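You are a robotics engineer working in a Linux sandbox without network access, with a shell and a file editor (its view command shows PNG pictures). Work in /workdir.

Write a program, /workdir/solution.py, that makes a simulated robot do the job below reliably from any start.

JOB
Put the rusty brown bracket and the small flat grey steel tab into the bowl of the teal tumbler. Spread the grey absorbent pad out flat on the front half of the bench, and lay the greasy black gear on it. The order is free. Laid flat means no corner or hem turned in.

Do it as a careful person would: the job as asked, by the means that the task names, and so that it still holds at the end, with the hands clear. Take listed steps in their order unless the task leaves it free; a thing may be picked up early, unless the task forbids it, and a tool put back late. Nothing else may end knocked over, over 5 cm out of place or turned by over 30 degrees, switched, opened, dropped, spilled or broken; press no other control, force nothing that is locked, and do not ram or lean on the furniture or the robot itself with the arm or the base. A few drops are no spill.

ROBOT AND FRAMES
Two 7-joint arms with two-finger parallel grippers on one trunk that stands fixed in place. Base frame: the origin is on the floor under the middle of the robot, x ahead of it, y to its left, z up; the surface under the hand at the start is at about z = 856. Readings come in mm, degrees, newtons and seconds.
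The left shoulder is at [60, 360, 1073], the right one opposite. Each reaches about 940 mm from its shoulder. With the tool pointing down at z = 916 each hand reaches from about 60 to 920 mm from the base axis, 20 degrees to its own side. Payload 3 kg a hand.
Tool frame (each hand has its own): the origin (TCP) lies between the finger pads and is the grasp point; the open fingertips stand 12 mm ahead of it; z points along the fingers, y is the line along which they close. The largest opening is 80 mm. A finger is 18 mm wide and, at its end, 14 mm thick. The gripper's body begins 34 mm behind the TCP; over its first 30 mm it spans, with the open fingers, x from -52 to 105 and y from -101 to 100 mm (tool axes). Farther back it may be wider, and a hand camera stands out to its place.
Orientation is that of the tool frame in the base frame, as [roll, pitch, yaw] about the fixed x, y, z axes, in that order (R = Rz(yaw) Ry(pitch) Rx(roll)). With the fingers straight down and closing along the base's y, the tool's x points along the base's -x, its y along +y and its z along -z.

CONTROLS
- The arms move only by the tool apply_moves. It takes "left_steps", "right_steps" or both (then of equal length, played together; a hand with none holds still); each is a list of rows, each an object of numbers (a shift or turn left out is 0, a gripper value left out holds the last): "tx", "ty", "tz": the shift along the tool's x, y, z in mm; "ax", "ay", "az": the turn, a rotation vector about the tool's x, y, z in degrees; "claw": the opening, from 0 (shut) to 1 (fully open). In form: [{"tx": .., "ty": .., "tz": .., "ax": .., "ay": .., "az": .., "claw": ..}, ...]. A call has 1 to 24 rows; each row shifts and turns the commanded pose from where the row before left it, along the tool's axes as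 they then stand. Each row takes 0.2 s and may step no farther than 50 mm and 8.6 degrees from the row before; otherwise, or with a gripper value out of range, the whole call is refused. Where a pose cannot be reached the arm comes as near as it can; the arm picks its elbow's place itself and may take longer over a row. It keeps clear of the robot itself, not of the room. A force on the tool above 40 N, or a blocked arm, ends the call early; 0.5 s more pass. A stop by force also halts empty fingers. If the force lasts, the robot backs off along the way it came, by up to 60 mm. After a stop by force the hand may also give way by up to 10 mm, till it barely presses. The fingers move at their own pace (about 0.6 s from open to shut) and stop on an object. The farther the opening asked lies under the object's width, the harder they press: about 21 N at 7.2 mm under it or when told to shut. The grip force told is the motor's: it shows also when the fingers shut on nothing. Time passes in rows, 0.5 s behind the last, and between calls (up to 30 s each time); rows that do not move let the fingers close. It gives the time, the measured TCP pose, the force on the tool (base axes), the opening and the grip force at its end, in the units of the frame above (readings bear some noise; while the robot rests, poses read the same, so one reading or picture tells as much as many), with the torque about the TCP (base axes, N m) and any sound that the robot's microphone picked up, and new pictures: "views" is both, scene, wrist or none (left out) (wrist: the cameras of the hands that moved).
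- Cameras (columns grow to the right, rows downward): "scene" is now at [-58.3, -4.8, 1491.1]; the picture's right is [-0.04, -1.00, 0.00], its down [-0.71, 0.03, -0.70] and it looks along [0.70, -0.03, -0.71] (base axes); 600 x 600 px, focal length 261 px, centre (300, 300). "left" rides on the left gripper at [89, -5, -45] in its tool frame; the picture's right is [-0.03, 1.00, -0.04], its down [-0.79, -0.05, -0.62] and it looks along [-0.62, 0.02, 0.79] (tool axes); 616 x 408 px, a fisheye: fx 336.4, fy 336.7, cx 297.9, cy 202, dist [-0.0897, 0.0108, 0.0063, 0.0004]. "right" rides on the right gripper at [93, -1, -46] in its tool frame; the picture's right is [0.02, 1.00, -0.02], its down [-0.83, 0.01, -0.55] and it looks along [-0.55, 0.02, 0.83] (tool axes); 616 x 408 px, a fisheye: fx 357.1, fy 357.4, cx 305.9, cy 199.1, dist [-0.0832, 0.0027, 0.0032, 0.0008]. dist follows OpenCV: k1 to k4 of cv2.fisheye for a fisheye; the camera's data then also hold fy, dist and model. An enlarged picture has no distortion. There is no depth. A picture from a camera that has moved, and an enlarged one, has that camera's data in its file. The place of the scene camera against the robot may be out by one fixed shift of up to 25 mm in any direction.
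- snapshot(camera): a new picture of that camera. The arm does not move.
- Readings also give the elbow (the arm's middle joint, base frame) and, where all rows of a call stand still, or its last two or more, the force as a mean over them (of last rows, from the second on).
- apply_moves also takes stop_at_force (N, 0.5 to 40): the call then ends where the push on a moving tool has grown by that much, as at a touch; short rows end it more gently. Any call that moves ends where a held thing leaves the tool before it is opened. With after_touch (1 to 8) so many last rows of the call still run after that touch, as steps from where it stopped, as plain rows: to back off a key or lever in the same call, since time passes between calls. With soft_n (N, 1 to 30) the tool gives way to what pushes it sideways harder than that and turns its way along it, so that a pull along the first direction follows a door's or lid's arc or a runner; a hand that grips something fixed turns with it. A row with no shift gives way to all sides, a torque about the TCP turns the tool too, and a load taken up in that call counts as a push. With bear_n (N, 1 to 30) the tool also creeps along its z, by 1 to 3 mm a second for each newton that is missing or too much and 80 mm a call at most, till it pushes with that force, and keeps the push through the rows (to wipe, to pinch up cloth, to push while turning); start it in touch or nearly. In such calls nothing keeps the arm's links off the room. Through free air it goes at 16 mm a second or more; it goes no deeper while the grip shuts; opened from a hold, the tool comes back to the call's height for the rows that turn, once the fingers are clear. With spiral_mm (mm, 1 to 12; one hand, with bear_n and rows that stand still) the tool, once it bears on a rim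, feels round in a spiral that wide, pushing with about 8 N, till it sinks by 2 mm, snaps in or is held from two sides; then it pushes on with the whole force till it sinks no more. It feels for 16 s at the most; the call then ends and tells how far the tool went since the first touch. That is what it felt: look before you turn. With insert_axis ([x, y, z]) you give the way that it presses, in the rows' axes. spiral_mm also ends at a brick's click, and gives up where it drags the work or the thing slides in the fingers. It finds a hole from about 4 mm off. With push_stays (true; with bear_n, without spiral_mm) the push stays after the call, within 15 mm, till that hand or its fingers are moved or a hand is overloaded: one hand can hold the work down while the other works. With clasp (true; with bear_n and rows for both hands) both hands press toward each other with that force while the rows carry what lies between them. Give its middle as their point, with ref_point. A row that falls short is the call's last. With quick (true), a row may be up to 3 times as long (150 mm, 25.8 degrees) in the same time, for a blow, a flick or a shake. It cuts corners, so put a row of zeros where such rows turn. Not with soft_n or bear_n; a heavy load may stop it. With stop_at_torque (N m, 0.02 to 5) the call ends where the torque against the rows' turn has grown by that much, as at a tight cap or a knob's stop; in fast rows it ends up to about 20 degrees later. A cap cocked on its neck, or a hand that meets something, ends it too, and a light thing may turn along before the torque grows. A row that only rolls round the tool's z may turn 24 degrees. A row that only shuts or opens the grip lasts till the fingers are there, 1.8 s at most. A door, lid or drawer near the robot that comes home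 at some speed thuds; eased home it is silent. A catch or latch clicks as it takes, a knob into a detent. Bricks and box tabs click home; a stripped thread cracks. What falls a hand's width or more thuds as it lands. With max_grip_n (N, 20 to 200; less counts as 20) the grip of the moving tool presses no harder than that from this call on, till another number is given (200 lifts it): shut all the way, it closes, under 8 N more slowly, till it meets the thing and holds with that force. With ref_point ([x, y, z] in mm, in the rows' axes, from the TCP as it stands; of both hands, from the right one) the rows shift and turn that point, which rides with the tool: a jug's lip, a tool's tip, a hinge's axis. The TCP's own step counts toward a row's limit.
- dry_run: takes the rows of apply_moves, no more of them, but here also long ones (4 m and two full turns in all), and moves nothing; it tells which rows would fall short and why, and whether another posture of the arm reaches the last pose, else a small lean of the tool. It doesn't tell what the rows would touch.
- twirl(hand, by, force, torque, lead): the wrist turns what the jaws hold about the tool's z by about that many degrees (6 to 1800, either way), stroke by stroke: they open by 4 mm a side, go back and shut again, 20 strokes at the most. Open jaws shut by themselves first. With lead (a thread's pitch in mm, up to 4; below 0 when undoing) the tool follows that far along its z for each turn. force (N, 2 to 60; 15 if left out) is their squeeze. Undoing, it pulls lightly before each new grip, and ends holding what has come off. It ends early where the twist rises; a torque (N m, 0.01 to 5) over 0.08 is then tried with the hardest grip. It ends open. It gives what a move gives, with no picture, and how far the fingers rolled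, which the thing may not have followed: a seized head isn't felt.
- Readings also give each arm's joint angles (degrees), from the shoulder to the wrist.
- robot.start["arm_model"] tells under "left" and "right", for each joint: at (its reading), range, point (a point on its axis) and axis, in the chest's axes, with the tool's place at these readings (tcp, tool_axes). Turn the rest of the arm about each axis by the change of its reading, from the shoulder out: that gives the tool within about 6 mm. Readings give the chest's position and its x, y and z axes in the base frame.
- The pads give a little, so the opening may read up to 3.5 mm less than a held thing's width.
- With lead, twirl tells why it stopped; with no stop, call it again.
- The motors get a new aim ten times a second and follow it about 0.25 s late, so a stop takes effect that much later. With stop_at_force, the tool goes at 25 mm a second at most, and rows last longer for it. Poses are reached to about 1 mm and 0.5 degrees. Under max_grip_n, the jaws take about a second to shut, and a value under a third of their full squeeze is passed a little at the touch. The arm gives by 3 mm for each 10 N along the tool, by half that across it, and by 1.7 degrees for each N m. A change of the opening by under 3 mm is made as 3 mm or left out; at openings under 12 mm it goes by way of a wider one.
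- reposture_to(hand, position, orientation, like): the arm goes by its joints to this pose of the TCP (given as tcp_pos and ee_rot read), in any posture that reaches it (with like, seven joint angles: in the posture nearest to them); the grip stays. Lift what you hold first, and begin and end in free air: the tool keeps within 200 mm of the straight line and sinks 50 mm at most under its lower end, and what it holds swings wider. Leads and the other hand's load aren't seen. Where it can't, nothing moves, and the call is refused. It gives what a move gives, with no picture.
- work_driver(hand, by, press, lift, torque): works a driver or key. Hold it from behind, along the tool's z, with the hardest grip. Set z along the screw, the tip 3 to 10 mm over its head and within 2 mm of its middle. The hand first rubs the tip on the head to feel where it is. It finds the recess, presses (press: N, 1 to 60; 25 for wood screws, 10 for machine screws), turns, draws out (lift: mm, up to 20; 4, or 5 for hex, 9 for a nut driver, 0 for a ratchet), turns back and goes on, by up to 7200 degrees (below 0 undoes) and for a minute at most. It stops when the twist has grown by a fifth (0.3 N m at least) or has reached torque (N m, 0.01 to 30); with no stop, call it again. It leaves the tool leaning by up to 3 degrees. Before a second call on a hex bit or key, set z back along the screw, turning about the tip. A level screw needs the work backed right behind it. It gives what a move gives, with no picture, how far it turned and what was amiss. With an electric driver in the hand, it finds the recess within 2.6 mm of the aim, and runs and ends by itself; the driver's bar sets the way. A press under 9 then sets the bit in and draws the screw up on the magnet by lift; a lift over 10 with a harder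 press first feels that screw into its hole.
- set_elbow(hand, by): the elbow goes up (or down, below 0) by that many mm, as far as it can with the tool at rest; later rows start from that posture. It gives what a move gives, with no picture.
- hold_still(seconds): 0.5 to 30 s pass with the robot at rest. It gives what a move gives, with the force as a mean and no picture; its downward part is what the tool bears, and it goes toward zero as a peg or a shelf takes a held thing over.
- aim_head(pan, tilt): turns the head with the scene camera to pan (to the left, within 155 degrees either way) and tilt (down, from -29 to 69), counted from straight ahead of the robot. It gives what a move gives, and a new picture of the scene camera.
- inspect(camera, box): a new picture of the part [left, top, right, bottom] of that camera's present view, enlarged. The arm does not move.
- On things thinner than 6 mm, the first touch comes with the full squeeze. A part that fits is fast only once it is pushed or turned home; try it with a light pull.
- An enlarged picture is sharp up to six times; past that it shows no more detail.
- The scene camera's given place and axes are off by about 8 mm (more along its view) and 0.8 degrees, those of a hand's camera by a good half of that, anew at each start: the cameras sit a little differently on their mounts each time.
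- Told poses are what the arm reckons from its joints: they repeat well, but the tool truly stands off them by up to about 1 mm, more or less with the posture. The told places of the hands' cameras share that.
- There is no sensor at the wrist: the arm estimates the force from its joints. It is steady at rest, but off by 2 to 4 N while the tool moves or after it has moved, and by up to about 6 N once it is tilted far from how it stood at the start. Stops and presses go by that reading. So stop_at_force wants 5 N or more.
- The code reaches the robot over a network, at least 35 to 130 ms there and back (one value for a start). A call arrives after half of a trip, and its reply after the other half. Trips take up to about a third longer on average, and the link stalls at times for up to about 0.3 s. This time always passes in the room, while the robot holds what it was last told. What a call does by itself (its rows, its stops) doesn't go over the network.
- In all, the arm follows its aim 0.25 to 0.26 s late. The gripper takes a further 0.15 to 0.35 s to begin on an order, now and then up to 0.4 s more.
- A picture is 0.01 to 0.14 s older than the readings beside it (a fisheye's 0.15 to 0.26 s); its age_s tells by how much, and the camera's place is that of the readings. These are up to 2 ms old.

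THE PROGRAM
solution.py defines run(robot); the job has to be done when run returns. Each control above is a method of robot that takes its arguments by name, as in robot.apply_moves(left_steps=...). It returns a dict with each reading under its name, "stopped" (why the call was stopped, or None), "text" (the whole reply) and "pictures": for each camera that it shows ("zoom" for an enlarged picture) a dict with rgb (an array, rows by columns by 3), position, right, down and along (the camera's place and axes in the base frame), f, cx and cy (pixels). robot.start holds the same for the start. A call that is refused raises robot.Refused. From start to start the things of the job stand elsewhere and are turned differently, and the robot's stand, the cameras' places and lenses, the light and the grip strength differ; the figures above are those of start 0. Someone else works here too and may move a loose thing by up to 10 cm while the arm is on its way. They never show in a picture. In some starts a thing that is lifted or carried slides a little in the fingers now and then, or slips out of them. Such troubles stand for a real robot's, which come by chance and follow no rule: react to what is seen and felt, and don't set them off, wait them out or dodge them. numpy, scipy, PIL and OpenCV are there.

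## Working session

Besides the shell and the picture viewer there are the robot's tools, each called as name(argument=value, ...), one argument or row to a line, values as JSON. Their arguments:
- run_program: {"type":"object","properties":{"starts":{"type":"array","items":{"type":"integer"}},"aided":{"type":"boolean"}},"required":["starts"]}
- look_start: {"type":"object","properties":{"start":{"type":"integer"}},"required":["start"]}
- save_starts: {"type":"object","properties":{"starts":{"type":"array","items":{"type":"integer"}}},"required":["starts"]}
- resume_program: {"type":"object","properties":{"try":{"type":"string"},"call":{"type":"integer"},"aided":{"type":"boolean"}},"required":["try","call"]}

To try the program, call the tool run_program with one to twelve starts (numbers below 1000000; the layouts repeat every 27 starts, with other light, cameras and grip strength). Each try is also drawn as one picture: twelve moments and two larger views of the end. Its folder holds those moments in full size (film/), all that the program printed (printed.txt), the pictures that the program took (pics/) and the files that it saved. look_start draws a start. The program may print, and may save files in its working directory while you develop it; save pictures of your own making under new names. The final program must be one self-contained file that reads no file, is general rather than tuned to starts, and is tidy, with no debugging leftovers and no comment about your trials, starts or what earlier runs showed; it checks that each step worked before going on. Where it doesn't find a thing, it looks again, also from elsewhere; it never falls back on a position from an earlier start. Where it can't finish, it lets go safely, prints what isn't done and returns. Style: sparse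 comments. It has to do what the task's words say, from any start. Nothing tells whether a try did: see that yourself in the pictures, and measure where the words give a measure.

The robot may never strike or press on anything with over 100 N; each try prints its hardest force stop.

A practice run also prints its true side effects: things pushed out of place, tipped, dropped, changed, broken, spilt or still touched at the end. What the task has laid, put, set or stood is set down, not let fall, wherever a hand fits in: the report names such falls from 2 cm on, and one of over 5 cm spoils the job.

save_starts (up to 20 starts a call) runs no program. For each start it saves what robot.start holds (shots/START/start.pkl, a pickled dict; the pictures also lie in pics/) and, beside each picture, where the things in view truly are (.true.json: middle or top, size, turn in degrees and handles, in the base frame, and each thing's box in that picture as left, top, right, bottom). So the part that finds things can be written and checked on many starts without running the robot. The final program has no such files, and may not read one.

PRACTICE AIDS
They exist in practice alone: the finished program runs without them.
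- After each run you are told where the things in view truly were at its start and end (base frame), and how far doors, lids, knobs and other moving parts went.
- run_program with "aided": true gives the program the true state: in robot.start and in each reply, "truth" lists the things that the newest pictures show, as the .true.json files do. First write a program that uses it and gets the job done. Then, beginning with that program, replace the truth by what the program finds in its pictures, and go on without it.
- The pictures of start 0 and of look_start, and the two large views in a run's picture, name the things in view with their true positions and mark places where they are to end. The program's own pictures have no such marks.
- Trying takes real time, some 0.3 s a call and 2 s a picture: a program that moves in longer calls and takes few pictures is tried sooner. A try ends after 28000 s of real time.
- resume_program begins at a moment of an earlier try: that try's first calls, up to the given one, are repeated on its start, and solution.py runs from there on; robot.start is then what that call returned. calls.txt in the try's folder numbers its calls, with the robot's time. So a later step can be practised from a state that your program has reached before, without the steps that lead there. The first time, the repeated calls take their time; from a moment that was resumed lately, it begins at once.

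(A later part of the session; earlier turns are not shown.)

```bash
cd /workdir/dev && ls -la src && wc -l src/*.py && cat build.sh deploy.sh && cat src/10_head.py src/60_motion.py
```

```text
total 92
drwxr-xr-x 2 agent agent  4096 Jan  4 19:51 .
drwxr-xr-x 3 agent agent  4096 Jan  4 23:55 ..
-rw-r--r-- 1 agent agent  3896 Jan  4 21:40 10_head.py
-rw-r--r-- 1 agent agent  6513 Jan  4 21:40 20_view.py
-rw-r--r-- 1 agent agent  6623 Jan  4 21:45 30_room.py
-rw-r--r-- 1 agent agent  9274 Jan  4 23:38 40_parts.py
-rw-r--r-- 1 agent agent  8344 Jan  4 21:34 50_arm.py
-rw-r--r-- 1 agent agent 10838 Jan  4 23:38 60_motion.py
-rw-r--r-- 1 agent agent  8624 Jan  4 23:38 65_scout.py
-rw-r--r-- 1 agent agent 13854 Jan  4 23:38 70_job.py
  117 src/10_head.py
  135 src/20_view.py
  135 src/30_room.py
  179 src/40_parts.py
  191 src/50_arm.py
  241 src/60_motion.py
  176 src/65_scout.py
  288 src/70_job.py
 1462 total
#!/bin/sh
cat /workdir/dev/src/*.py > /workdir/dev/sol.py
#!/bin/sh
# usage: deploy.sh truth|log|final
cd /workdir/dev; ./build.sh
case $1 in
 truth) (cat sol.py; echo; echo "USE_TRUTH = True"; cat harness.py) > ../solution.py;;
 log) (cat sol.py; echo; echo "USE_TRUTH = False"; cat harness.py) > ../solution.py;;
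 final) cp sol.py ../solution.py;;
esac
python -m py_compile ../solution.py; rm -rf ../__pycache__
"""Bracket and tab into the tumbler's bowl; pad flat on the bench's front half, gear on the pad.

Lengths are in mm and angles in degrees. The bench frame has its origin in the middle of the
top's front edge: u runs toward the wall, v to the left. A tool pose is [x, y, z, yaw, lean]:
fingers down, leaning toward the direction yaw, with the hand camera on the opposite side.
"""
import itertools
from collections import namedtuple

import cv2
import numpy as np
from scipy import ndimage
from scipy.optimize import least_squares, minimize
from scipy.spatial.transform import Rotation

HANDS = ('left', 'right')
BENCH_DEPTH, BENCH_LENGTH, BENCH_ROUGH_Z = 600, 1100, 860
BOWL_ON_BENCH = (470, 300)
BOWL_RADIUS, BOWL_WALL = 134, 9
BOWL_FOOT, BOWL_FILL, BOWL_RIM = 168, 195, 250
JUG, JUG_LABEL = ((-22, -92, 0), (100, 92, 280)), ((0, -58, 18), (0, 58, 135))
PAD_SIZE = (216, 176)
FINGERTIP, FULL_OPENING = 12, 80
HOVER, CARRY = 90, 65
TOUCH_FORCE = 6
MOUNT_PLAY = np.array([3, 3, 4, 0.35, 0.35, 0.35])
UP = np.array([0., 0., 1.])

# Fixed furniture, as boxes (lowest corner, highest corner) in the bench frame.
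TUMBLER = {
    'body': ((348, 163, 0), (595, 437, 125)),
    'front feet': ((360, 133, 0), (392, 467, 22)),
    'back feet': ((540, 133, 0), (576, 467, 22)),
    'buttons': ((330, 318, 30), (350, 412, 70)),
}
FURNITURE = {
    **TUMBLER,
    'shelf': ((440, -800, 530), (700, 650, 850)),
    'wall': ((620, -3000, -900), (900, 3000, 2000)),
    'cabinet': ((-50, 770, -200), (700, 1800, 590)),
    'washer': ((20, -1500, -900), (700, -620, 80)),
}
BENCH_TOP = ((0, -BENCH_LENGTH / 2, -60), (BENCH_DEPTH, BENCH_LENGTH / 2, 0))

# Radius and height of an upright cylinder that holds each loose part.
BULK = {'bracket': (32, 46), 'tab': (28, 4), 'gear': (37, 28)}


class Trouble(Exception):
    """A step did not work out."""


class DeadEnd(Trouble):
    """A step did not work out, and would not if it were tried again at once."""


def wrap(angle, period=360):
    return (angle + period / 2) % period - period / 2


def heading(angle):
    return np.array([np.cos(np.radians(angle)), np.sin(np.radians(angle)), 0.])


def bearing(vector):
    return np.degrees(np.arctan2(vector[1], vector[0]))


def turn(angle):
    c, s = np.cos(np.radians(angle)), np.sin(np.radians(angle))
    return np.array([[c, -s, 0], [s, c, 0], [0, 0, 1]])


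def apart(a, b):
    return np.hypot(a[0] - b[0], a[1] - b[1])


def box_corners(low, high):
    return np.array(list(itertools.product(*zip(low, high))), float)


def peaks(image, spacing, count):
    cells = np.argwhere((image == ndimage.maximum_filter(image, spacing)) & (image > 0))
    return sorted(map(tuple, cells), key=lambda cell: -image[cell])[:count]


def climb(score, start, strides):
    """The nearest maximum of a score, and its value."""
    simplex = start + np.vstack([np.zeros(len(start)), np.diag(strides)])
    fit = minimize(lambda x: -score(x), start, method='Nelder-Mead',
                   options={'initial_simplex': simplex, 'xatol': 0.2, 'fatol': 1})
    return fit.x, -fit.fun


class Frame:
    """A place and a turn about the vertical."""

    def __init__(self, origin, yaw=0.):
        self.origin, self.yaw, self.axes = np.array(origin, float), float(yaw), turn(yaw)

    def world(self, points):
        return self.origin + np.asarray(points, float) @ self.axes.T

    def local(self, points):
        return (np.asarray(points, float) - self.origin) @ self.axes

    def grid(self, u_range, v_range, step, height=0.):
        u, v = np.meshgrid(np.arange(*u_range, step), np.arange(*v_range, step), indexing='ij')
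        return self.world(np.stack([u, v, np.full(u.shape, height)], -1))


def on_bench(bench, points, inset=0.):
    local = bench.local(points)
    return ((np.abs(local[..., 0] - BENCH_DEPTH / 2) < BENCH_DEPTH / 2 - inset)
            & (np.abs(local[..., 1]) < BENCH_LENGTH / 2 - inset))


# ---------------------------------------------------------------- moving

class Hand:
    """Moves one arm along paths that are clear of the room."""

    TRAVEL_GAP, PLAN_GAP, WORK_GAP = 22, 7, 2

    def __init__(self, name, robot, readings, room):
        self.name, self.robot, self.readings, self.room = name, robot, readings, room
        self.arm = Arm(readings['arm_model'][name], np.array(readings['chest position']))
        self.other = None
        self.parked = False
        self.load = None
        self.dead_ends = 0
        self.yaw = self.arm.pose(self.read('tcp_pos'), bearing(self.axes[:, 1]) - 90)[3]

    def read(self, what):
        return np.array(self.readings[f'{self.name}_{what}'], float)

    @property
    def axes(self):
        return Rotation.from_euler('xyz', self.read('ee_rot'), degrees=True).as_matrix()

    @property
    def pose(self):
        _, across, along = self.axes.T
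        yaw = self.yaw + wrap(bearing(across) - 90 - self.yaw)
        return np.array([*self.read('tcp_pos'), yaw, bearing([-along[2], along @ heading(yaw)])])

    @property
    def opening(self):
        return float(self.read('gripper_width'))

    def body(self, joints=None):
        tips = finger_balls(self.opening)
        if self.load:
            tips = np.vstack([tips, (0, 0, FINGERTIP, self.load.reach)])
        return self.arm.body(self.read('joint angles') if joints is None else joints, tips)

    def call(self, control, **arguments):
        try:
            self.readings.update(control(**arguments))
        except self.robot.Refused as refusal:
            raise Trouble(f'a move was refused: {refusal}') from refusal
        self.yaw, self.parked = self.pose[3], False
        stopped = self.readings['stopped']
        if self.load and not self.holds(self.load):
            self.grip(self.load, 'slipped out of')
        return stopped

    def play(self, rows, **options):
        return self.call(self.robot.apply_moves, **{f'{self.name}_steps': rows}, **options)

    def move(self, goal, step=45, **options):
        """Goes straight toward the goal; tells why it stopped early, if it did."""
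        position, axes, rows = self.read('tcp_pos'), self.axes, []
        for pose in steps_between(self.pose, goal, step):
            spin = Rotation.from_matrix(axes.T @ tool_axes(pose)).as_rotvec(degrees=True)
            values = np.r_[(pose[:3] - position) @ axes, spin].tolist()
            rows.append(dict(zip(('tx', 'ty', 'tz', 'ax', 'ay', 'az'), values)))
            position, axes = pose[:3], tool_axes(pose)
        rows.append({})
        for first in range(0, len(rows), 24):
            stopped = self.play(rows[first:first + 24], **options)
            if stopped:
                return stopped
        return None

    def go(self, goal, step=45, within=5):
        for _ in range(3):
            stopped = self.move(goal, min(step, 25) if self.load else step)
            if stopped:
                raise Trouble(stopped)
            if np.linalg.norm(self.pose - goal) < within:
                return
        raise Trouble(f'the {self.name} hand fell short of its aim')

    def lower(self, goal, slow):
        """Goes down toward the goal, slowly at the end; tells whether it felt something."""
        if self.pose[2] > goal[2] + slow + 3:
            self.move(shifted(goal, UP * slow), 5, stop_at_force=TOUCH_FORCE + 2)
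        return bool(self.move(goal, 2, stop_at_force=TOUCH_FORCE))

    def touch(self, pose, within=7):
        """Feels for the surface that the fingertips or their load should meet at this pose."""
        if not self.lower(shifted(pose, -UP * 16), 16 + within) or self.pose[2] > pose[2] + within:
            raise Trouble('the hand did not touch down where expected')

    def set_opening(self, opening):
        self.load = None
        if abs(opening - self.opening) > 3:
            self.play([{'claw': float(opening / FULL_OPENING)}, {}, {}])

    def holds(self, load):
        return max(load.width - 4, 1.5) < self.opening < load.width + 5 and self.read('gripper_force') > 6

    def grip(self, load, failure='was missed by'):
        self.load = None
        for _ in range(2):
            self.play([{'claw': 0}, {}, {}])
            if self.holds(load):
                self.load = load
                return
        self.room.lose(load.name, self.pose)
        if self.opening > 1.5 and self.pose[2] > self.room.z + load.stance[0] + 10:
            self.load = load._replace(width=self.opening)
            raise Trouble(f'the {load.name} has turned in the fingers')
        self.set_opening(load.opening)
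        raise Trouble(f'the {load.name} {failure} the fingers')

    def drag(self, pose, shift):
        """Draws what lies under the shut fingertips along the bench."""
        self.set_opening(0)
        self.go(shifted(pose, UP * 30), 20, 2)
        self.touch(pose)
        stopped = self.move(shifted(self.pose, shift), 10, bear_n=TOUCH_FORCE)
        if stopped:
            raise Trouble(stopped)
        self.withdraw()

    def hover(self, pose):
        return at_height(pose, self.room.z + HOVER)

    def leeway(self, poses, opening, handled=None, in_bowl=False, from_here=False):
        """The least clearance along a path of close work; below zero if it is out of reach."""
        joints = self.read('joint angles') if from_here else self.arm.posture(poses[0])
        if joints is None or max(map(self.arm.twist, poses)) > (160 if from_here else 145):
            return -np.inf
        least, tips = np.inf, finger_balls(opening)
        for joints in self.arm.follow(joints, steps_along(poses, 25), 2 if from_here else 5):
            if joints is None:
                return -np.inf
            least = min(least, self.room.gap(self.arm.body(joints, tips), handled, in_bowl))
            if least < 0:
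                break
        return least

    def begin(self, poses, opening, handled=None, in_bowl=False):
        """Travels to the start of a path of close work if all of it is clear; tells whether it is."""
        if self.leeway(poses[::-1], opening, handled, in_bowl) < self.PLAN_GAP or not self.travel(poses[0]):
            return False
        if self.leeway(poses, opening, handled, in_bowl, from_here=True) < self.PLAN_GAP:
            self.raise_elbow(20)
        return self.leeway(poses, opening, handled, in_bowl, from_here=True) > self.WORK_GAP

    def begin_drag(self, pose, shift, handled):
        end = shifted(pose, shift)
        return self.begin([self.hover(pose), pose, end, self.hover(end)], 0, handled)

    def route(self, goal):
        """The shortest of some ways to the goal that keeps clear of everything; may be empty."""
        start, joints, last = self.pose, self.read('joint angles'), self.arm.posture(goal)
        other = np.concatenate(self.other.body())

        def gap(angles):
            body = self.body(angles)
            own = np.concatenate(body)[:, None]
            between = np.linalg.norm(own[..., :3] - other[:, :3], axis=2) - own[..., 3] - other[:, 3]
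            return min(self.room.gap(body, self.load and self.load.name), between.min() - 20)

        def is_clear(way):
            poses = steps_along(way, 25)
            if self.load and not on_bench(self.room.bench, way[1:-1, :3], 50).all():
                return False
            for i, angles in enumerate(self.arm.follow(joints, poses)):
                needed = min(self.TRAVEL_GAP, ends[0] + 2 * i, ends[1] + 2 * (len(poses) - 1 - i))
                if angles is None or gap(angles) < needed:
                    return False
            return True

        if last is not None:
            ends = gap(joints) - 4, max(gap(last) - 10, 0)
            for way in detours(start, goal):
                if is_clear(way):
                    return list(way[1:])
        return []

    def find_way(self, goal):
        self.withdraw()
        way = self.route(goal)
        self.dead_ends = 0 if way else self.dead_ends + 1
        if self.dead_ends % 8 == 7:
            raise Trouble(f'the {self.name} arm finds no clear way')
        for pose in way:
            self.go(pose)
        if way:
            self.raise_elbow(150)
        return bool(way)

    def raise_elbow(self, tolerated):
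        """Undoes the sideways drift that the elbow gathers along the way."""
        joints = self.arm.posture(self.pose)
        if joints is not None:
            to_top = self.arm.chain(joints)[2][3] - self.read('elbow')
            if np.linalg.norm(to_top) > tolerated:
                self.call(self.robot.set_elbow, hand=self.name, by=max(float(to_top[2]), 5))

    def travel(self, goal):
        """Goes there by a clear way, with the other arm parked; tells whether there was one."""
        self.other.park()
        return self.find_way(goal)

    def withdraw(self):
        """Comes up from the bench, or up and back out of the bowl."""
        pose, room = self.pose, self.room
        if apart(pose, room.bowl) < BOWL_RADIUS + 40 and pose[2] > room.z + BOWL_FILL and pose[4] > 10:
            gate, over, _ = bowl_way(room, pose, self.load)
            if over[2] > pose[2] + 5:
                self.go(over, 20, 12)
            self.go(at_height(gate, max(gate[2], pose[2])), 30)
        elif pose[2] < room.z + (CARRY if self.load else HOVER) - 12:
            self.go(self.hover(pose), 20)

    def park(self):
        for angle in np.sign(self.arm.shoulder[1]) * np.array([20, 0, 45, -20, 70]):
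            pose = self.arm.pose(self.arm.shoulder + heading(angle) * 320 + UP * 300, angle)
            if not self.parked and self.leeway([pose], FULL_OPENING) > self.PLAN_GAP:
                self.parked = self.find_way(pose)


def detours(start, goal):
    """The straight way, then ways over one or two scattered points, the shortest first."""
    scatter = np.random.default_rng(0)
    ways = [np.array([start, goal])]
    for count, spread in itertools.product((1, 2), np.linspace(20, 160, 90)):
        between = start + (goal - start) * np.sort(scatter.random((count, 5)), 0)
        between[:, :3] += scatter.normal(0, spread, (count, 3))
        between[:, 2] = np.maximum(between[:, 2], min(start[2], goal[2]))
        ways.append(np.vstack([start, between, goal]))
    return sorted(ways, key=lambda way: np.linalg.norm(np.diff(way, axis=0), axis=1).sum() + 30 * len(way))


def bowl_way(room, pose, load):
    """Three poses: in front of the bowl, over it, and down in it with the palm at the rim."""
    back = -heading(pose[3])
    crossing = at_height(pose, room.z + BOWL_RIM + (load.reach + 8 if load else 45))
    gate = shifted(crossing, back * (BOWL_RADIUS + 90 - (pose[:3] - room.bowl) @ back))
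    palm_edge = tool_axes(pose) @ [14.5, 0, -34]
    return [gate, shifted(crossing, back * 15), at_height(pose, room.z + BOWL_RIM - palm_edge[2])]
```

```bash
cd /workdir/dev && cat src/70_job.py
```

```text
# ---------------------------------------------------------------- the job

# A way to hold a part that lies on a certain face: the fingertips' place and the tool's turns in
# the part's frame, the width held, the opening on approach, and a cost.
Hold = namedtuple('Hold', 'name face tips yaws width opening cost')
HOLDS = [
    Hold('tab', 'flat', (15, 0, 0), [0], 30, 54, 0),
    Hold('tab', 'flat', (-15, 0, 0), [180], 30, 54, 0),
    Hold('gear', 'flat', (0, 0, 15), range(0, 360, 20), 32, 60, 0),
    Hold('bracket', 'leg', (0, -18, 15), [0, 180], 4, 36, 0),
    Hold('bracket', 'leg', (0, -18, 15), [-20, 20, 160, 200], 4, 40, 60),
    Hold('bracket', 'leg', (0, -17, 6), [90, 270], 50, 76, 100),
    Hold('bracket', 'end', (6, -18, 26), [0, 180], 4, 30, 0),
    Hold('bracket', 'end', (-18, 6, 26), [90, 270], 4, 30, 0),
    Hold('bracket', 'edges', (0, 0, 8), [90, 270], 50, 76, 0),
]
LOAD_REACH = {'tab': 43, 'gear': 42, 'bracket': 52}

# A part in the fingers. Reach is the radius of a ball round the fingertips that holds it, middle
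# its centre in the tool frame, and stance the tool's height and lean while it rests on the bench.
Load = namedtuple('Load', 'name width opening reach middle stance')

RELEASE = 12
PAD_GOAL_U, PAD_HEM = 155, 7


class Job:
    def __init__(self, robot):
        self.scout = Scout(robot)
        self.room, self.hands = self.scout.room, self.scout.hands

    # ------------------------------------------------------------ choosing

    def grasps(self, name, part):
        """The ways in which a hand can take the part without touching anything else."""
        options, hopeless = [], set()
        for hand, hold in itertools.product(self.hands, HOLDS):
            if (hold.name, hold.face) == (name, part.face):
                leans = [0] if name == 'tab' else [0, 12, 22, 30, -12]
                for yaw, lean in itertools.product(hold.yaws, leans):
                    pose = tips_at(hand, part.world(hold.tips), part.yaw + yaw, lean)
                    options.append((hold.cost + 2 * abs(lean) + effort(hand, pose), hand, hold, pose))
        for hand, hold, pose in cheapest_first(options):
            if hand in hopeless or hand.leeway([pose, hand.hover(pose)], hold.opening, name) < hand.PLAN_GAP:
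                continue
            middle = (part.origin + UP * BULK[name][1] / 2 - pose[:3]) @ tool_axes(pose)
            stance = pose[2] - self.room.z, pose[4]
            load = Load(name, hold.width, hold.opening, LOAD_REACH[name], middle, stance)
            if name == 'gear' or any(hand.leeway(way[::-1], load.width + RELEASE, name, True) > hand.PLAN_GAP
                                     for way in ways_into_bowl(hand, load)):
                yield hand, pose, load
            else:
                hopeless.add(hand)

    def in_way_of_pad(self, point, radius):
        pad, bench = self.room.parts.get('pad'), self.room.bench
        if not pad:
            return False
        sides = bench.local(pad.corners())[:, 1]
        return sides.min() - radius < bench.local(point)[1] < sides.max() + radius

    def free_spots(self, name, near):
        """Places on the bench's front half, away from the other parts and from the pad's way."""
        parts = self.room.parts
        others = [parts[other].origin for other in BULK if other != name and parts.get(other)]
        spots = [spot for spot in self.room.bench.grid((80, 241), (-480, 481), 40).reshape(-1, 3)
                 if all(apart(spot, other) > 120 for other in others) and not self.in_way_of_pad(spot, 70)]
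        return sorted(spots, key=lambda spot: apart(spot, near))[:30]

    # ------------------------------------------------------------ handling

    def slide_tab_clear(self, tab):
        """Draws the tab under the fingertips to where the hand has room to pinch it."""
        options = []
        for hand, yaw, lean, off_middle in itertools.product(
                self.hands, range(0, 360, 20), (0, 12, 22, -12), (0, 12, -12)):
            pose = tips_at(hand, tab.world([off_middle, 0, 3]), self.room.bench.yaw + yaw, lean)
            if hand.leeway([pose], 0, 'tab') > hand.PLAN_GAP:
                options.append((2 * abs(lean) + 3 * abs(off_middle) + effort(hand, pose), hand, pose))
        for spot in self.free_spots('tab', tab.origin):
            if apart(spot, tab.origin) < 60 or not any(self.grasps('tab', Part(spot, tab.yaw))):
                continue
            for hand, pose in cheapest_first(options):
                if hand.begin_drag(pose, spot - tab.origin, 'tab'):
                    self.room.lose('tab', spot)
                    hand.drag(pose, spot - tab.origin)
                    return
        self.room.lose('tab', tab.origin)
        raise DeadEnd('no hand can get at the tab')

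    def approach(self, name):
        """Brings a hand over the part and checks its place from there. None if it is in the bowl."""
        doubted = None
        for _ in range(5):
            part = self.scout.locate(name)
            if self.room.in_bowl(name):
                return None
            for hand, pose, load in self.grasps(name, part):
                if hand.begin([hand.hover(pose), pose], load.opening, name):
                    break
            else:
                if name != 'tab':
                    self.room.lose(name, part.origin)
                    raise DeadEnd(f'no hand can get at the {name}')
                self.slide_tab_clear(part)
                continue
            seen = self.scout.note(name, [self.scout.look(hand)], part.origin, 14, part)
            if not seen and doubted and apart(doubted.origin, part.origin) < 6:
                seen = part
            if not seen:
                doubted = part
                self.room.lose(name, part.origin)
                continue
            pose = np.r_[seen.world(part.local(pose[:3])), pose[3] + wrap(seen.yaw - part.yaw), pose[4]]
            if hand.leeway([hand.hover(pose), pose], load.opening, name, from_here=True) > hand.WORK_GAP:
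                return hand, pose, load
        raise Trouble(f'the place of the {name} stayed uncertain')

    def pick(self, name):
        """Returns the hand that holds the part, or None if it turns out to be in the bowl."""
        grasp = self.approach(name)
        if not grasp:
            return None
        hand, pose, load = grasp
        self.room.lose(name, pose)
        hand.set_opening(load.opening)
        hand.go(at_height(pose, self.room.z + BULK[name][1] + 34), 20, 2)
        if name == 'tab':
            hand.touch(pose)
        elif hand.lower(pose, 6) and hand.pose[2] > pose[2] + 6:
            raise Trouble('the fingers met something on the way down')
        hand.grip(load)
        hand.go(at_height(hand.pose, self.room.z + CARRY), 12)
        return hand

    def set_down(self, hand, spots):
        """Sets the load down on the first of these spots that the hand can get to."""
        load = hand.load
        height, lean = load.stance
        for spot, swing in itertools.product(spots, sorted(range(-160, 181, 20), key=abs)):
            pose = hand.arm.pose(spot, hand.yaw + swing, lean)
            pose = at_height(shifted(pose, -tool_axes(pose) @ load.middle), spot[2] + height)
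            if hand.begin([at_height(pose, self.room.z + CARRY), pose, hand.hover(pose)], load.opening, load.name):
                self.room.lose(load.name, spot)
                hand.touch(pose, 16)
                hand.set_opening(load.opening)
                hand.withdraw()
                return
        raise Trouble(f'the hand cannot bring the {load.name} to its place')

    def let_go_safely(self):
        for hand in self.hands:
            try:
                hand.withdraw()
                if hand.load:
                    self.set_down(hand, self.free_spots(hand.load.name, hand.pose))
            except Trouble as trouble:
                print(f'While letting go: {trouble}.')

    # ------------------------------------------------------------ the steps

    def put_into_bowl(self, name):
        hand = self.pick(name)
        if not hand:
            return
        opening = hand.load.width + RELEASE
        for gate, over, inside in ways_into_bowl(hand, hand.load):
            if hand.begin([gate, over, inside], opening, name, in_bowl=True):
                break
        else:
            raise Trouble('there is no clear way into the bowl')
        hand.go(over, 20, 12)
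        hand.lower(shifted(inside, -UP * 3), 22)
        if hand.pose[2] > self.room.z + BOWL_RIM + 8:
            raise Trouble('the hand met something over the bowl')
        spot = np.r_[(hand.pose[:3] + hand.axes @ hand.load.middle)[:2], self.room.z + BOWL_FILL]
        hand.set_opening(opening)
        self.room.parts[name] = Part(spot)
        hand.go(over, 20, 12)
        view = self.scout.look_into_bowl(hand)
        if not find_in_bowl(name, view, self.room) and shows_in_bowl(view, self.room, [[spot]]).all():
            self.room.lose(name, gate)
            raise Trouble(f'the {name} does not show in the bowl')

    def draw_pad_forward(self, pad):
        """Draws the pad by its leading hem, so that it trails out flat."""
        room, bench = self.room, self.room.bench
        shift = heading(bench.yaw) * (PAD_GOAL_U - bench.local(pad.origin)[0])
        inward = bearing(-shift) + wrap(pad.yaw - bench.yaw, 90)
        hem = Frame(pad.origin + heading(inward) * ((pad.corners() - pad.origin) @ heading(inward)).min(), inward)
        options = []
        for hand, lean, swing, aside in itertools.product(
                self.hands, (0, 12, 22, -12), range(-60, 61, 15), (0, 20, -20)):
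            pose = tips_at(hand, hem.world([PAD_HEM, aside, 2]), bench.yaw + swing, lean)
            options.append((2 * abs(lean) + abs(swing) / 2 + 2 * abs(aside) + effort(hand, pose), hand, pose))
        for hand, pose in cheapest_first(options):
            if hand.begin_drag(pose, shift, 'pad'):
                break
        else:
            room.lose('pad', pad.origin)
            raise DeadEnd('no hand can draw the pad forward')
        if not hem_shows(self.scout.look(hand), room, hem):
            room.lose('pad', pad.origin)
            raise Trouble('the pad is no longer where it was')
        room.lose('pad', pad.origin + shift)
        hand.drag(pose, shift)
        for _ in range(3):
            if hem_shows(self.scout.look(hand), room, Frame(hem.origin + shift, inward)):
                break
            hand.set_opening(0)  # working the jaws sheds a pad that has caught on a finger

    def spread_pad(self):
        scout, room = self.scout, self.room
        pad = scout.locate('pad')
        way = room.bench.world([BENCH_DEPTH / 2, room.bench.local(pad.origin)[1], 0])
        views = [scout.look_at(way, 440, swing, -10) for swing in (-20, 20)]
        scout.note('pad', views, pad.origin, 150)
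        scout.note('gear', views, way, 300)
        for name, (radius, _) in BULK.items():
            part = room.parts.get(name)
            if part and not room.in_bowl(name) and self.in_way_of_pad(part.origin, radius + 12):
                hand = self.pick(name)
                if hand:
                    self.set_down(hand, self.free_spots(name, part.origin))
                    scout.locate(name)
        self.draw_pad_forward(room.parts['pad'])
        scout.locate('pad')

    def lay_gear(self):
        if not self.pad_is_in_front():
            raise DeadEnd('the pad is not ready for the gear')
        middle = self.room.parts['pad'].origin
        self.set_down(self.pick('gear'), [middle + UP * 3])
        views = [self.scout.look_at(middle, 360, swing, -10) for swing in (-35, 35)]
        for name in ('pad', 'gear'):
            self.room.lose(name, middle)
            self.scout.note(name, views, middle, 180)

    def pad_is_in_front(self):
        pad = self.room.parts.get('pad')
        return (bool(pad) and on_bench(self.room.bench, pad.corners()).all()
                and self.room.bench.local(pad.corners())[:, 0].max() < BENCH_DEPTH / 2)

    def gear_is_on_pad(self):
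        pad, gear = self.room.parts.get('pad'), self.room.parts.get('gear')
        return bool(pad and gear) and np.all(np.abs(pad.local(gear.origin)[:2]) < pad.size / 2 - BULK['gear'][0])

    def persist(self, aim, step, is_done):
        for _ in range(7):
            if is_done():
                return
            try:
                step()
            except Trouble as trouble:
                print(f'Setback ({aim}): {trouble}.')
                self.let_go_safely()
                if isinstance(trouble, DeadEnd):
                    return

    def park(self):
        for hand in self.hands:
            hand.park()

    def work(self):
        """Does what it can, and returns what is left undone."""
        room = self.room
        steps = [
            ('bracket in the bowl', lambda: self.put_into_bowl('bracket'), lambda: room.in_bowl('bracket')),
            ('tab in the bowl', lambda: self.put_into_bowl('tab'), lambda: room.in_bowl('tab')),
            ('pad on the front half', self.spread_pad, self.pad_is_in_front),
            ('gear on the pad', self.lay_gear, self.gear_is_on_pad),
            ('hands clear', self.park, lambda: all(hand.parked for hand in self.hands))]
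        self.scout.survey()
        for step in steps * 2:
            self.persist(*step)
        undone = [aim for aim, _, is_done in steps if not is_done()]
        if room.parts.get('pad') and room.parts['pad'].face != 'flat':
            undone.append('pad flat, with no corner or hem turned in')
        return undone


def run(robot):
    try:
        undone = Job(robot).work()
    except Trouble as trouble:
        print(f'The job is not done: {trouble}.')
        return
    print(f"Not done: {', '.join(undone)}." if undone else 'The job is done.')
```

```bash
cd /workdir/dev && cat src/50_arm.py src/65_scout.py
```

```text
# ---------------------------------------------------------------- arms and clearances

def tool_axes(pose):
    c, s = np.cos(np.radians(pose[4])), np.sin(np.radians(pose[4]))
    return turn(pose[3]) @ np.array([[-c, 0, s], [0, 1, 0], [-s, 0, -c]])


def at_height(pose, z):
    return np.array([*pose[:2], z, *pose[3:]])


def shifted(pose, by):
    return pose + [*by, 0, 0]


def steps_between(a, b, step):
    count = max(1, np.linalg.norm(b[:3] - a[:3]) / step, np.linalg.norm(b[3:] - a[3:]) / 7)
    return np.linspace(a, b, int(np.ceil(count)) + 1)[1:]


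def steps_along(poses, step):
    return np.vstack([poses[0], *(steps_between(a, b, step) for a, b in zip(poses, poses[1:]))])


def balls(xs, ys, zs, radius):
    return np.array([(*centre, radius) for centre in itertools.product(xs, ys, zs)], float)


# The hand as balls (x, y, z, radius) in the tool frame.
PALM_BALLS = np.concatenate([
    balls([0], np.linspace(-84, 84, 15), [-54], 21),
    balls([-8, 8], np.linspace(-80, 80, 7), [-84, -110], 25),
    balls([-38], [-16, 16], [-58, -82], 20),
    balls([0], [-62, 0, 62], [-132], 40),
    balls([0], [0], [-140, -175, -210, -238], 50)])
CAMERA_BALLS = np.array([(44, 0, -98, 14), (62, 0, -87, 14), (78, 0, -76, 14), (99, 0, -62, 28.)])

Body = namedtuple('Body', 'links palm camera fingers')


def finger_balls(opening):
    half = opening / 2
    return np.concatenate([balls([-3, 3], [-half - 7, half + 7], [4, -6], 8),
                           balls([0], [-half - 20, half + 20], [-22], 14)])


def box_distance(points, low, high):
    beyond = np.maximum(np.subtract(low, points), np.subtract(points, high))
    return np.linalg.norm(np.maximum(beyond, 0), axis=-1) + np.minimum(beyond.max(-1), 0)


def box_gap(spheres, frame, boxes):
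    low, high = np.swapaxes(boxes, 0, 1)
    return (box_distance(frame.local(spheres[:, None, :3]), low, high) - spheres[:, 3:]).min()


def tube_gap(spheres, foot, radii, heights):
    offset = spheres[:, :3] - foot
    section = np.stack([np.hypot(offset[:, 0], offset[:, 1]), offset[:, 2]], -1)
    return (box_distance(section, *zip(radii, heights)) - spheres[:, 3]).min()


class Arm:
    """One arm's kinematics, to foresee where its links go while the tool follows a path."""

    STRAIGHT_ELBOW = 27

    def __init__(self, model, chest):
        self.at, self.limits = np.array(model['at']), np.array(model['range'])
        self.points, self.tcp = np.array(model['point']) + chest, np.array(model['tcp']) + chest
        self.axes = np.array(model['axis']) / np.linalg.norm(model['axis'], axis=1, keepdims=True)
        self.tool = np.array(model['tool_axes']).T
        self.shoulder = self.points[0]
        self.easy = np.array([0, 10, 0, 95, 0, 75, self.limits[6].mean()])
        tcp, tool = self.chain(self.easy)[:2]
        self.easy_place, self.easy_roll = tcp - self.shoulder, bearing(-tool[:, 0])

    def facing(self, point):
        return bearing(point[:2] - self.shoulder[:2])

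    def pose(self, point, yaw, lean=0):
        """The pose with its yaw counted the way round that the wrist can turn."""
        middle = self.facing(point) + self.easy_roll
        return np.array([*point, middle + wrap(yaw - middle), lean])

    def twist(self, pose):
        return abs(pose[3] - self.facing(pose) - self.easy_roll)

    def chain(self, joints):
        turns = Rotation.from_rotvec(self.axes * np.radians(joints - self.at)[:, None]).as_matrix()
        spin, shift, points, axes = np.eye(3), np.zeros(3), [], []
        for point, axis, local in zip(self.points, self.axes, turns):
            points.append(spin @ point + shift)
            axes.append(spin @ axis)
            spin = spin @ local
            shift = points[-1] - spin @ point
        return spin @ self.tcp + shift, spin @ self.tool, np.array(points), np.array(axes)

    def solve(self, joints, pose, free):
        """The nearest joint angles for a nearby pose, or None where there are none."""
        wanted = tool_axes(pose)
        for _ in range(8):
            tcp, tool, points, axes = self.chain(joints)
            twist = wanted @ tool.T
            error = np.r_[(pose[:3] - tcp) / 1000, (twist - twist.T)[[2, 0, 1], [1, 2, 0]] / 2]
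            if np.abs(error).max() < 5e-4:
                return joints
            jacobian = np.hstack([np.cross(axes, tcp - points) / 1000, axes]).T * free
            joints = joints + np.degrees(
                jacobian.T @ np.linalg.solve(jacobian @ jacobian.T + 1e-5 * np.eye(6), error))
        return None

    def follow(self, joints, poses, reserve=2, free=1):
        """The joint angles at each pose in turn; ends with None at the first one out of reach."""
        low, high = self.limits.T
        for pose in poses:
            joints = self.solve(joints, pose, free)
            if (joints is None or joints[3] < self.STRAIGHT_ELBOW + 2 * reserve
                    or np.minimum(joints - low, high - joints).min() < reserve):
                yield None
                return
            yield joints

    def posture(self, pose):
        """Joint angles for the pose with the elbow at its highest, or None."""
        facing = self.facing(pose)
        joints = np.r_[facing * self.axes[0, 2], self.easy[1:]]
        start = np.r_[self.shoulder + turn(facing) @ self.easy_place, facing + self.easy_roll, 0]
        return list(self.follow(joints, np.linspace(start, pose, 5)[1:], free=np.arange(7) != 2))[-1]

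    def body(self, joints, tips):
        tcp, tool, points, axes = self.chain(joints)
        shoulder, upper, elbow, wrist = points[[0, 2, 3, 4]]
        forearm = axes[4] * np.sign(axes[4] @ (elbow - wrist))
        links = [(*shoulder + (upper - shoulder) * t, 85) for t in (0.3, 0.65)]
        links += [(*elbow + axes[3] * side, 75) for side in (-50, 50)]
        links += [(*wrist + forearm * back, 68) for back in (200, 260, 320)]
        links += [(*wrist + forearm * back + axes[5] * side, 60)
                  for back in (0, 70, 140) for side in (back / 3 - 80, 0, 80 - back / 3)]
        return Body(np.array(links), *(np.column_stack([tcp + group[:, :3] @ tool.T, group[:, 3]])
                                       for group in (PALM_BALLS, CAMERA_BALLS, tips)))


class Room:
    """Where things are, as last seen."""

    def __init__(self, bench, bowl):
        self.bench, self.bowl = bench, bowl
        self.doubt = 35
        self.jug = bench, [((330, -BENCH_LENGTH / 2, 0), (BENCH_DEPTH, -100, 280))]
        self.parts, self.last_seen = {}, {}

    @property
    def z(self):
        return self.bench.origin[2]

    def lose(self, name, spot):
        self.parts[name], self.last_seen[name] = None, np.array([*spot[:2], self.z])

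    def in_bowl(self, name):
        return bool(self.parts.get(name)) and self.parts[name].origin[2] > self.z + BOWL_FOOT

    def grid_round(self, spot, reach, step):
        """A level grid over the bench, as far as it lies within reach of the spot."""
        middle = self.bench.local(spot)[:2]
        low, high = np.array(BENCH_TOP)[:, :2]
        ranges = zip(np.maximum(middle - reach, low - 30), np.minimum(middle + reach, high + 30))
        return self.bench.grid(*ranges, step)

    def unobstructed(self, view):
        clear = view.clear
        for frame, boxes in (self.jug, (self.bench, TUMBLER.values())):
            clear = clear & ~view.hits(frame.origin, frame.axes, boxes)
        return clear

    def gap(self, body, handled=None, in_bowl=False):
        """The least clearance of an arm. In the bowl the palm may come down to the rim."""
        whole = np.concatenate(body)
        gaps = [box_gap(whole, self.bench, list(FURNITURE.values())), box_gap(whole, *self.jug),
                box_gap(np.concatenate(body[:3]), self.bench, [BENCH_TOP])]
        if in_bowl:
            gaps.append(tube_gap(np.concatenate([body.links, body.camera, body.fingers]), self.bowl,
                                 (BOWL_RADIUS - BOWL_WALL, BOWL_RADIUS), (0, BOWL_RIM)))
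        else:
            gaps.append(tube_gap(whole, self.bowl, (-BOWL_RADIUS, BOWL_RADIUS), (125, BOWL_RIM)))
        for name, (radius, height) in BULK.items():
            if name != handled and self.parts.get(name):
                gaps.append(tube_gap(whole, self.parts[name].origin, (-radius, radius), (-50, height)))
        return min(gaps) - self.doubt


def tips_at(hand, point, yaw, lean):
    """The pose that has the fingertips over the point, with their lowest edge at its height."""
    pose = hand.arm.pose(point, yaw, lean)
    return shifted(pose, UP * 9 * abs(np.sin(np.radians(lean))) - FINGERTIP * tool_axes(pose)[:, 2])


def effort(hand, pose):
    stretch = abs(apart(pose, hand.arm.shoulder) - 550) / 10
    return stretch + max(0, hand.arm.twist(pose) - 70) / 2 + 35 * hand.parked


def cheapest_first(options):
    return [option[1:] for option in sorted(options, key=lambda option: option[0])]


def ways_into_bowl(hand, load):
    """Ways that bring the load down in the near half of the bowl, the best first.

    The shelf leaves no room for an upright hand, so it leans in with its camera outside the rim.
    """
    room, facing = hand.room, hand.arm.facing(hand.room.bowl)
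    inside = [room.parts[name].origin for name in BULK if room.in_bowl(name)]
    options = []
    for lean, side, share, radius in itertools.product(
            range(16, 57, 5), (38, -38, 25, -25, 55, -55, 10, -10), (1, 0.65, 0.3, 0), (60, 68, 76, 84)):
        spot = room.bowl - heading(facing + side) * radius
        pose = hand.arm.pose(spot, facing + side * share, lean)
        if load:
            pose = shifted(pose, -tool_axes(pose) @ load.middle)
        crowding = sum(max(0, 64 - apart(spot, other)) for other in inside) if load else 0
        options.append((lean + abs(abs(side) - 38) + radius / 4 - 2 * share + 4 * crowding, pose))
    return (bowl_way(room, pose, load) for pose, in cheapest_first(options))


# ---------------------------------------------------------------- looking about

class Scout:
    """Takes the pictures and keeps the room up to date."""

    CAMERA_IN_TOOL, LINE_OF_SIGHT = np.array([91, 0, -45]), np.array([-0.45, 0, 0.89])

    def __init__(self, robot):
        self.robot, self.readings = robot, dict(robot.start)
        self.casts = {camera: colour_cast(picture['rgb'])
                      for camera, picture in robot.start['pictures'].items()}
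        self.mount_errors, self.references = {}, []
        self.room = self.find_workplace()
        left, right = self.hands = [Hand(name, robot, self.readings, self.room) for name in HANDS]
        left.other, right.other = right, left

    def view(self, camera, reply):
        view = View(reply['pictures'][camera], self.casts[camera], camera)
        view.correct(self.mount_errors.get(camera, np.zeros(6)))
        if camera in HANDS:
            tcp, angles, opening = (self.readings[f'{camera}_{what}']
                                    for what in ('tcp_pos', 'ee_rot', 'gripper_width'))
            view.hide_gripper(tcp, Rotation.from_euler('xyz', angles, degrees=True).as_matrix(), opening)
        return view

    def find_workplace(self):
        views = [self.view(camera, self.robot.start) for camera in self.casts]
        bowl = find_bowl(views, BENCH_ROUGH_Z)
        for pan in (0, 45, -45, 90, -90):
            if bowl is None:
                views.append(self.view('scene', self.robot.aim_head(pan=pan, tilt=45)))
                bowl = find_bowl(views, BENCH_ROUGH_Z)
        if bowl is None:
            raise Trouble('the tumbler is nowhere to be seen')
        bench = find_bench(views, bowl, np.arange(-70, 71, 2), 48, 4)
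        return Room(bench, bench.world([*BOWL_ON_BENCH, 0]))

    def look(self, hand):
        hand.set_opening(FULL_OPENING)
        hand.play([{}], views='wrist')
        view = self.view(hand.name, self.readings)
        if self.references and sum(other.camera == hand.name for other in self.references) < 3:
            self.references.append(view)
            self.mount_errors = calibrate(self.references, self.room.bench, 12)[0]
        return view

    def measure(self, views):
        """Calibrates the hand cameras, and with them finds the bench, the bowl and the jug exactly."""
        room = self.room
        for search in (20, 5):
            self.mount_errors, room.bench.origin[2] = calibrate(views, room.bench, search)
        self.references = list(views)
        bowl = find_bowl(views, room.z)
        if bowl is None:
            raise Trouble('the bowl is not where it seemed to be')
        room.bowl = bowl
        room.bench = find_bench(views, bowl, room.bench.yaw + np.arange(-5, 5.1, 0.5), 24, 2)
        jug = find_jug(views, room.bench)
        if jug:
            room.jug = jug, [JUG]
        room.doubt = 0

    def look_at(self, target, distance, swing, lean):
        """A hand camera's view of the target, from as near to the asked direction as is free."""
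        options = []
        for hand, more_swing, more_lean, scale in itertools.product(
                self.hands, range(-100, 101, 25), (0, 15, -15, 30), (1, 0.8, 1.25)):
            angles = self.room.bench.yaw + swing + more_swing, lean + more_lean
            offset = self.CAMERA_IN_TOOL + self.LINE_OF_SIGHT * distance * scale
            pose = hand.arm.pose(target - tool_axes([0, 0, 0, *angles]) @ offset, *angles)
            cost = abs(more_swing) + 2 * abs(more_lean) + 100 * abs(scale - 1)
            if pose[2] > self.room.z + HOVER:
                options.append((cost + effort(hand, pose), hand, pose))
        for hand, pose in cheapest_first(options):
            if hand.leeway([pose], FULL_OPENING) > hand.TRAVEL_GAP and hand.travel(pose):
                return self.look(hand)
        raise Trouble('no hand can get a view of that place')

    def sweep(self, v, swing=0):
        """Three views of one end of the bench."""
        sights = (170, 380, -50, 0), (330, 520, 0, 20), (170, 380, 50, -15)
        return [self.look_at(self.room.bench.world([u, v, 0]), distance, swing + side, lean)
                for u, distance, side, lean in sights]

    def survey(self):
        views = self.sweep(-280) + self.sweep(280)
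        self.measure(views)
        for name in ('pad', 'bracket', 'gear', 'tab'):
            self.note(name, views, self.room.bench.world([BENCH_DEPTH / 2, 0, 0]), BENCH_LENGTH)

    def note(self, name, views, spot, reach, expected=None):
        """Looks for a thing in these views, within reach of a spot, and records what it finds."""
        part = find_thing(name, views, self.room, spot, reach, expected)
        if part:
            self.room.parts[name] = part
        return part

    def look_closely(self, name, spot, swing=0):
        distance = 380 if name == 'pad' else 260
        views = [self.look_at(spot, distance, swing + side, -5) for side in (-40, 40)]
        self.room.lose(name, spot)
        return self.note(name, views, spot, 180)

    def look_into_bowl(self, hand):
        """A view from a hand that is over the bowl, with its camera as far over the rim as it gets."""
        pose = hand.pose
        for rise, advance in ((40, 25), (55, 0), (15, 20), (45, -20)):
            higher = shifted(pose, rise * UP + advance * heading(pose[3]))
            way_out = at_height(bowl_way(self.room, higher, None)[0], higher[2])
            if hand.leeway([pose, higher, way_out], FULL_OPENING, from_here=True) > hand.PLAN_GAP:
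                hand.go(higher, 20, 12)
                break
        return self.look(hand)

    def search_bowl(self, name):
        """Looks into the bowl from several sides, since the rim hides a strip from each."""
        tried = []
        for hand in sorted(self.hands, key=lambda hand: hand.parked):
            for gate, over, _ in ways_into_bowl(hand, None):
                if all(abs(wrap(over[3] - yaw)) > 30 for yaw in tried) and hand.begin([gate, over], FULL_OPENING):
                    tried.append(over[3])
                    hand.go(over, 30, 12)
                    part = find_in_bowl(name, self.look_into_bowl(hand), self.room)
                    if part:
                        return part
        return None

    def locate(self, name):
        """The thing's place. If that is not known, looks where it was last, then everywhere."""
        room = self.room
        if not room.parts.get(name) and apart(room.last_seen.get(name, room.bowl), room.bowl) > BOWL_RADIUS:
            self.look_closely(name, room.last_seen[name])
        if not room.parts.get(name) and name in ('bracket', 'tab'):
            room.parts[name] = self.search_bowl(name)
        for swing, v in itertools.product((25, -25), (280, -280)):
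            if not room.parts.get(name):
                self.note(name, self.sweep(v, swing), room.bench.world([BENCH_DEPTH / 2, v, 0]), 450)
        if not room.parts.get(name):
            raise DeadEnd(f'the {name} is nowhere to be seen')
        return room.parts[name]
```

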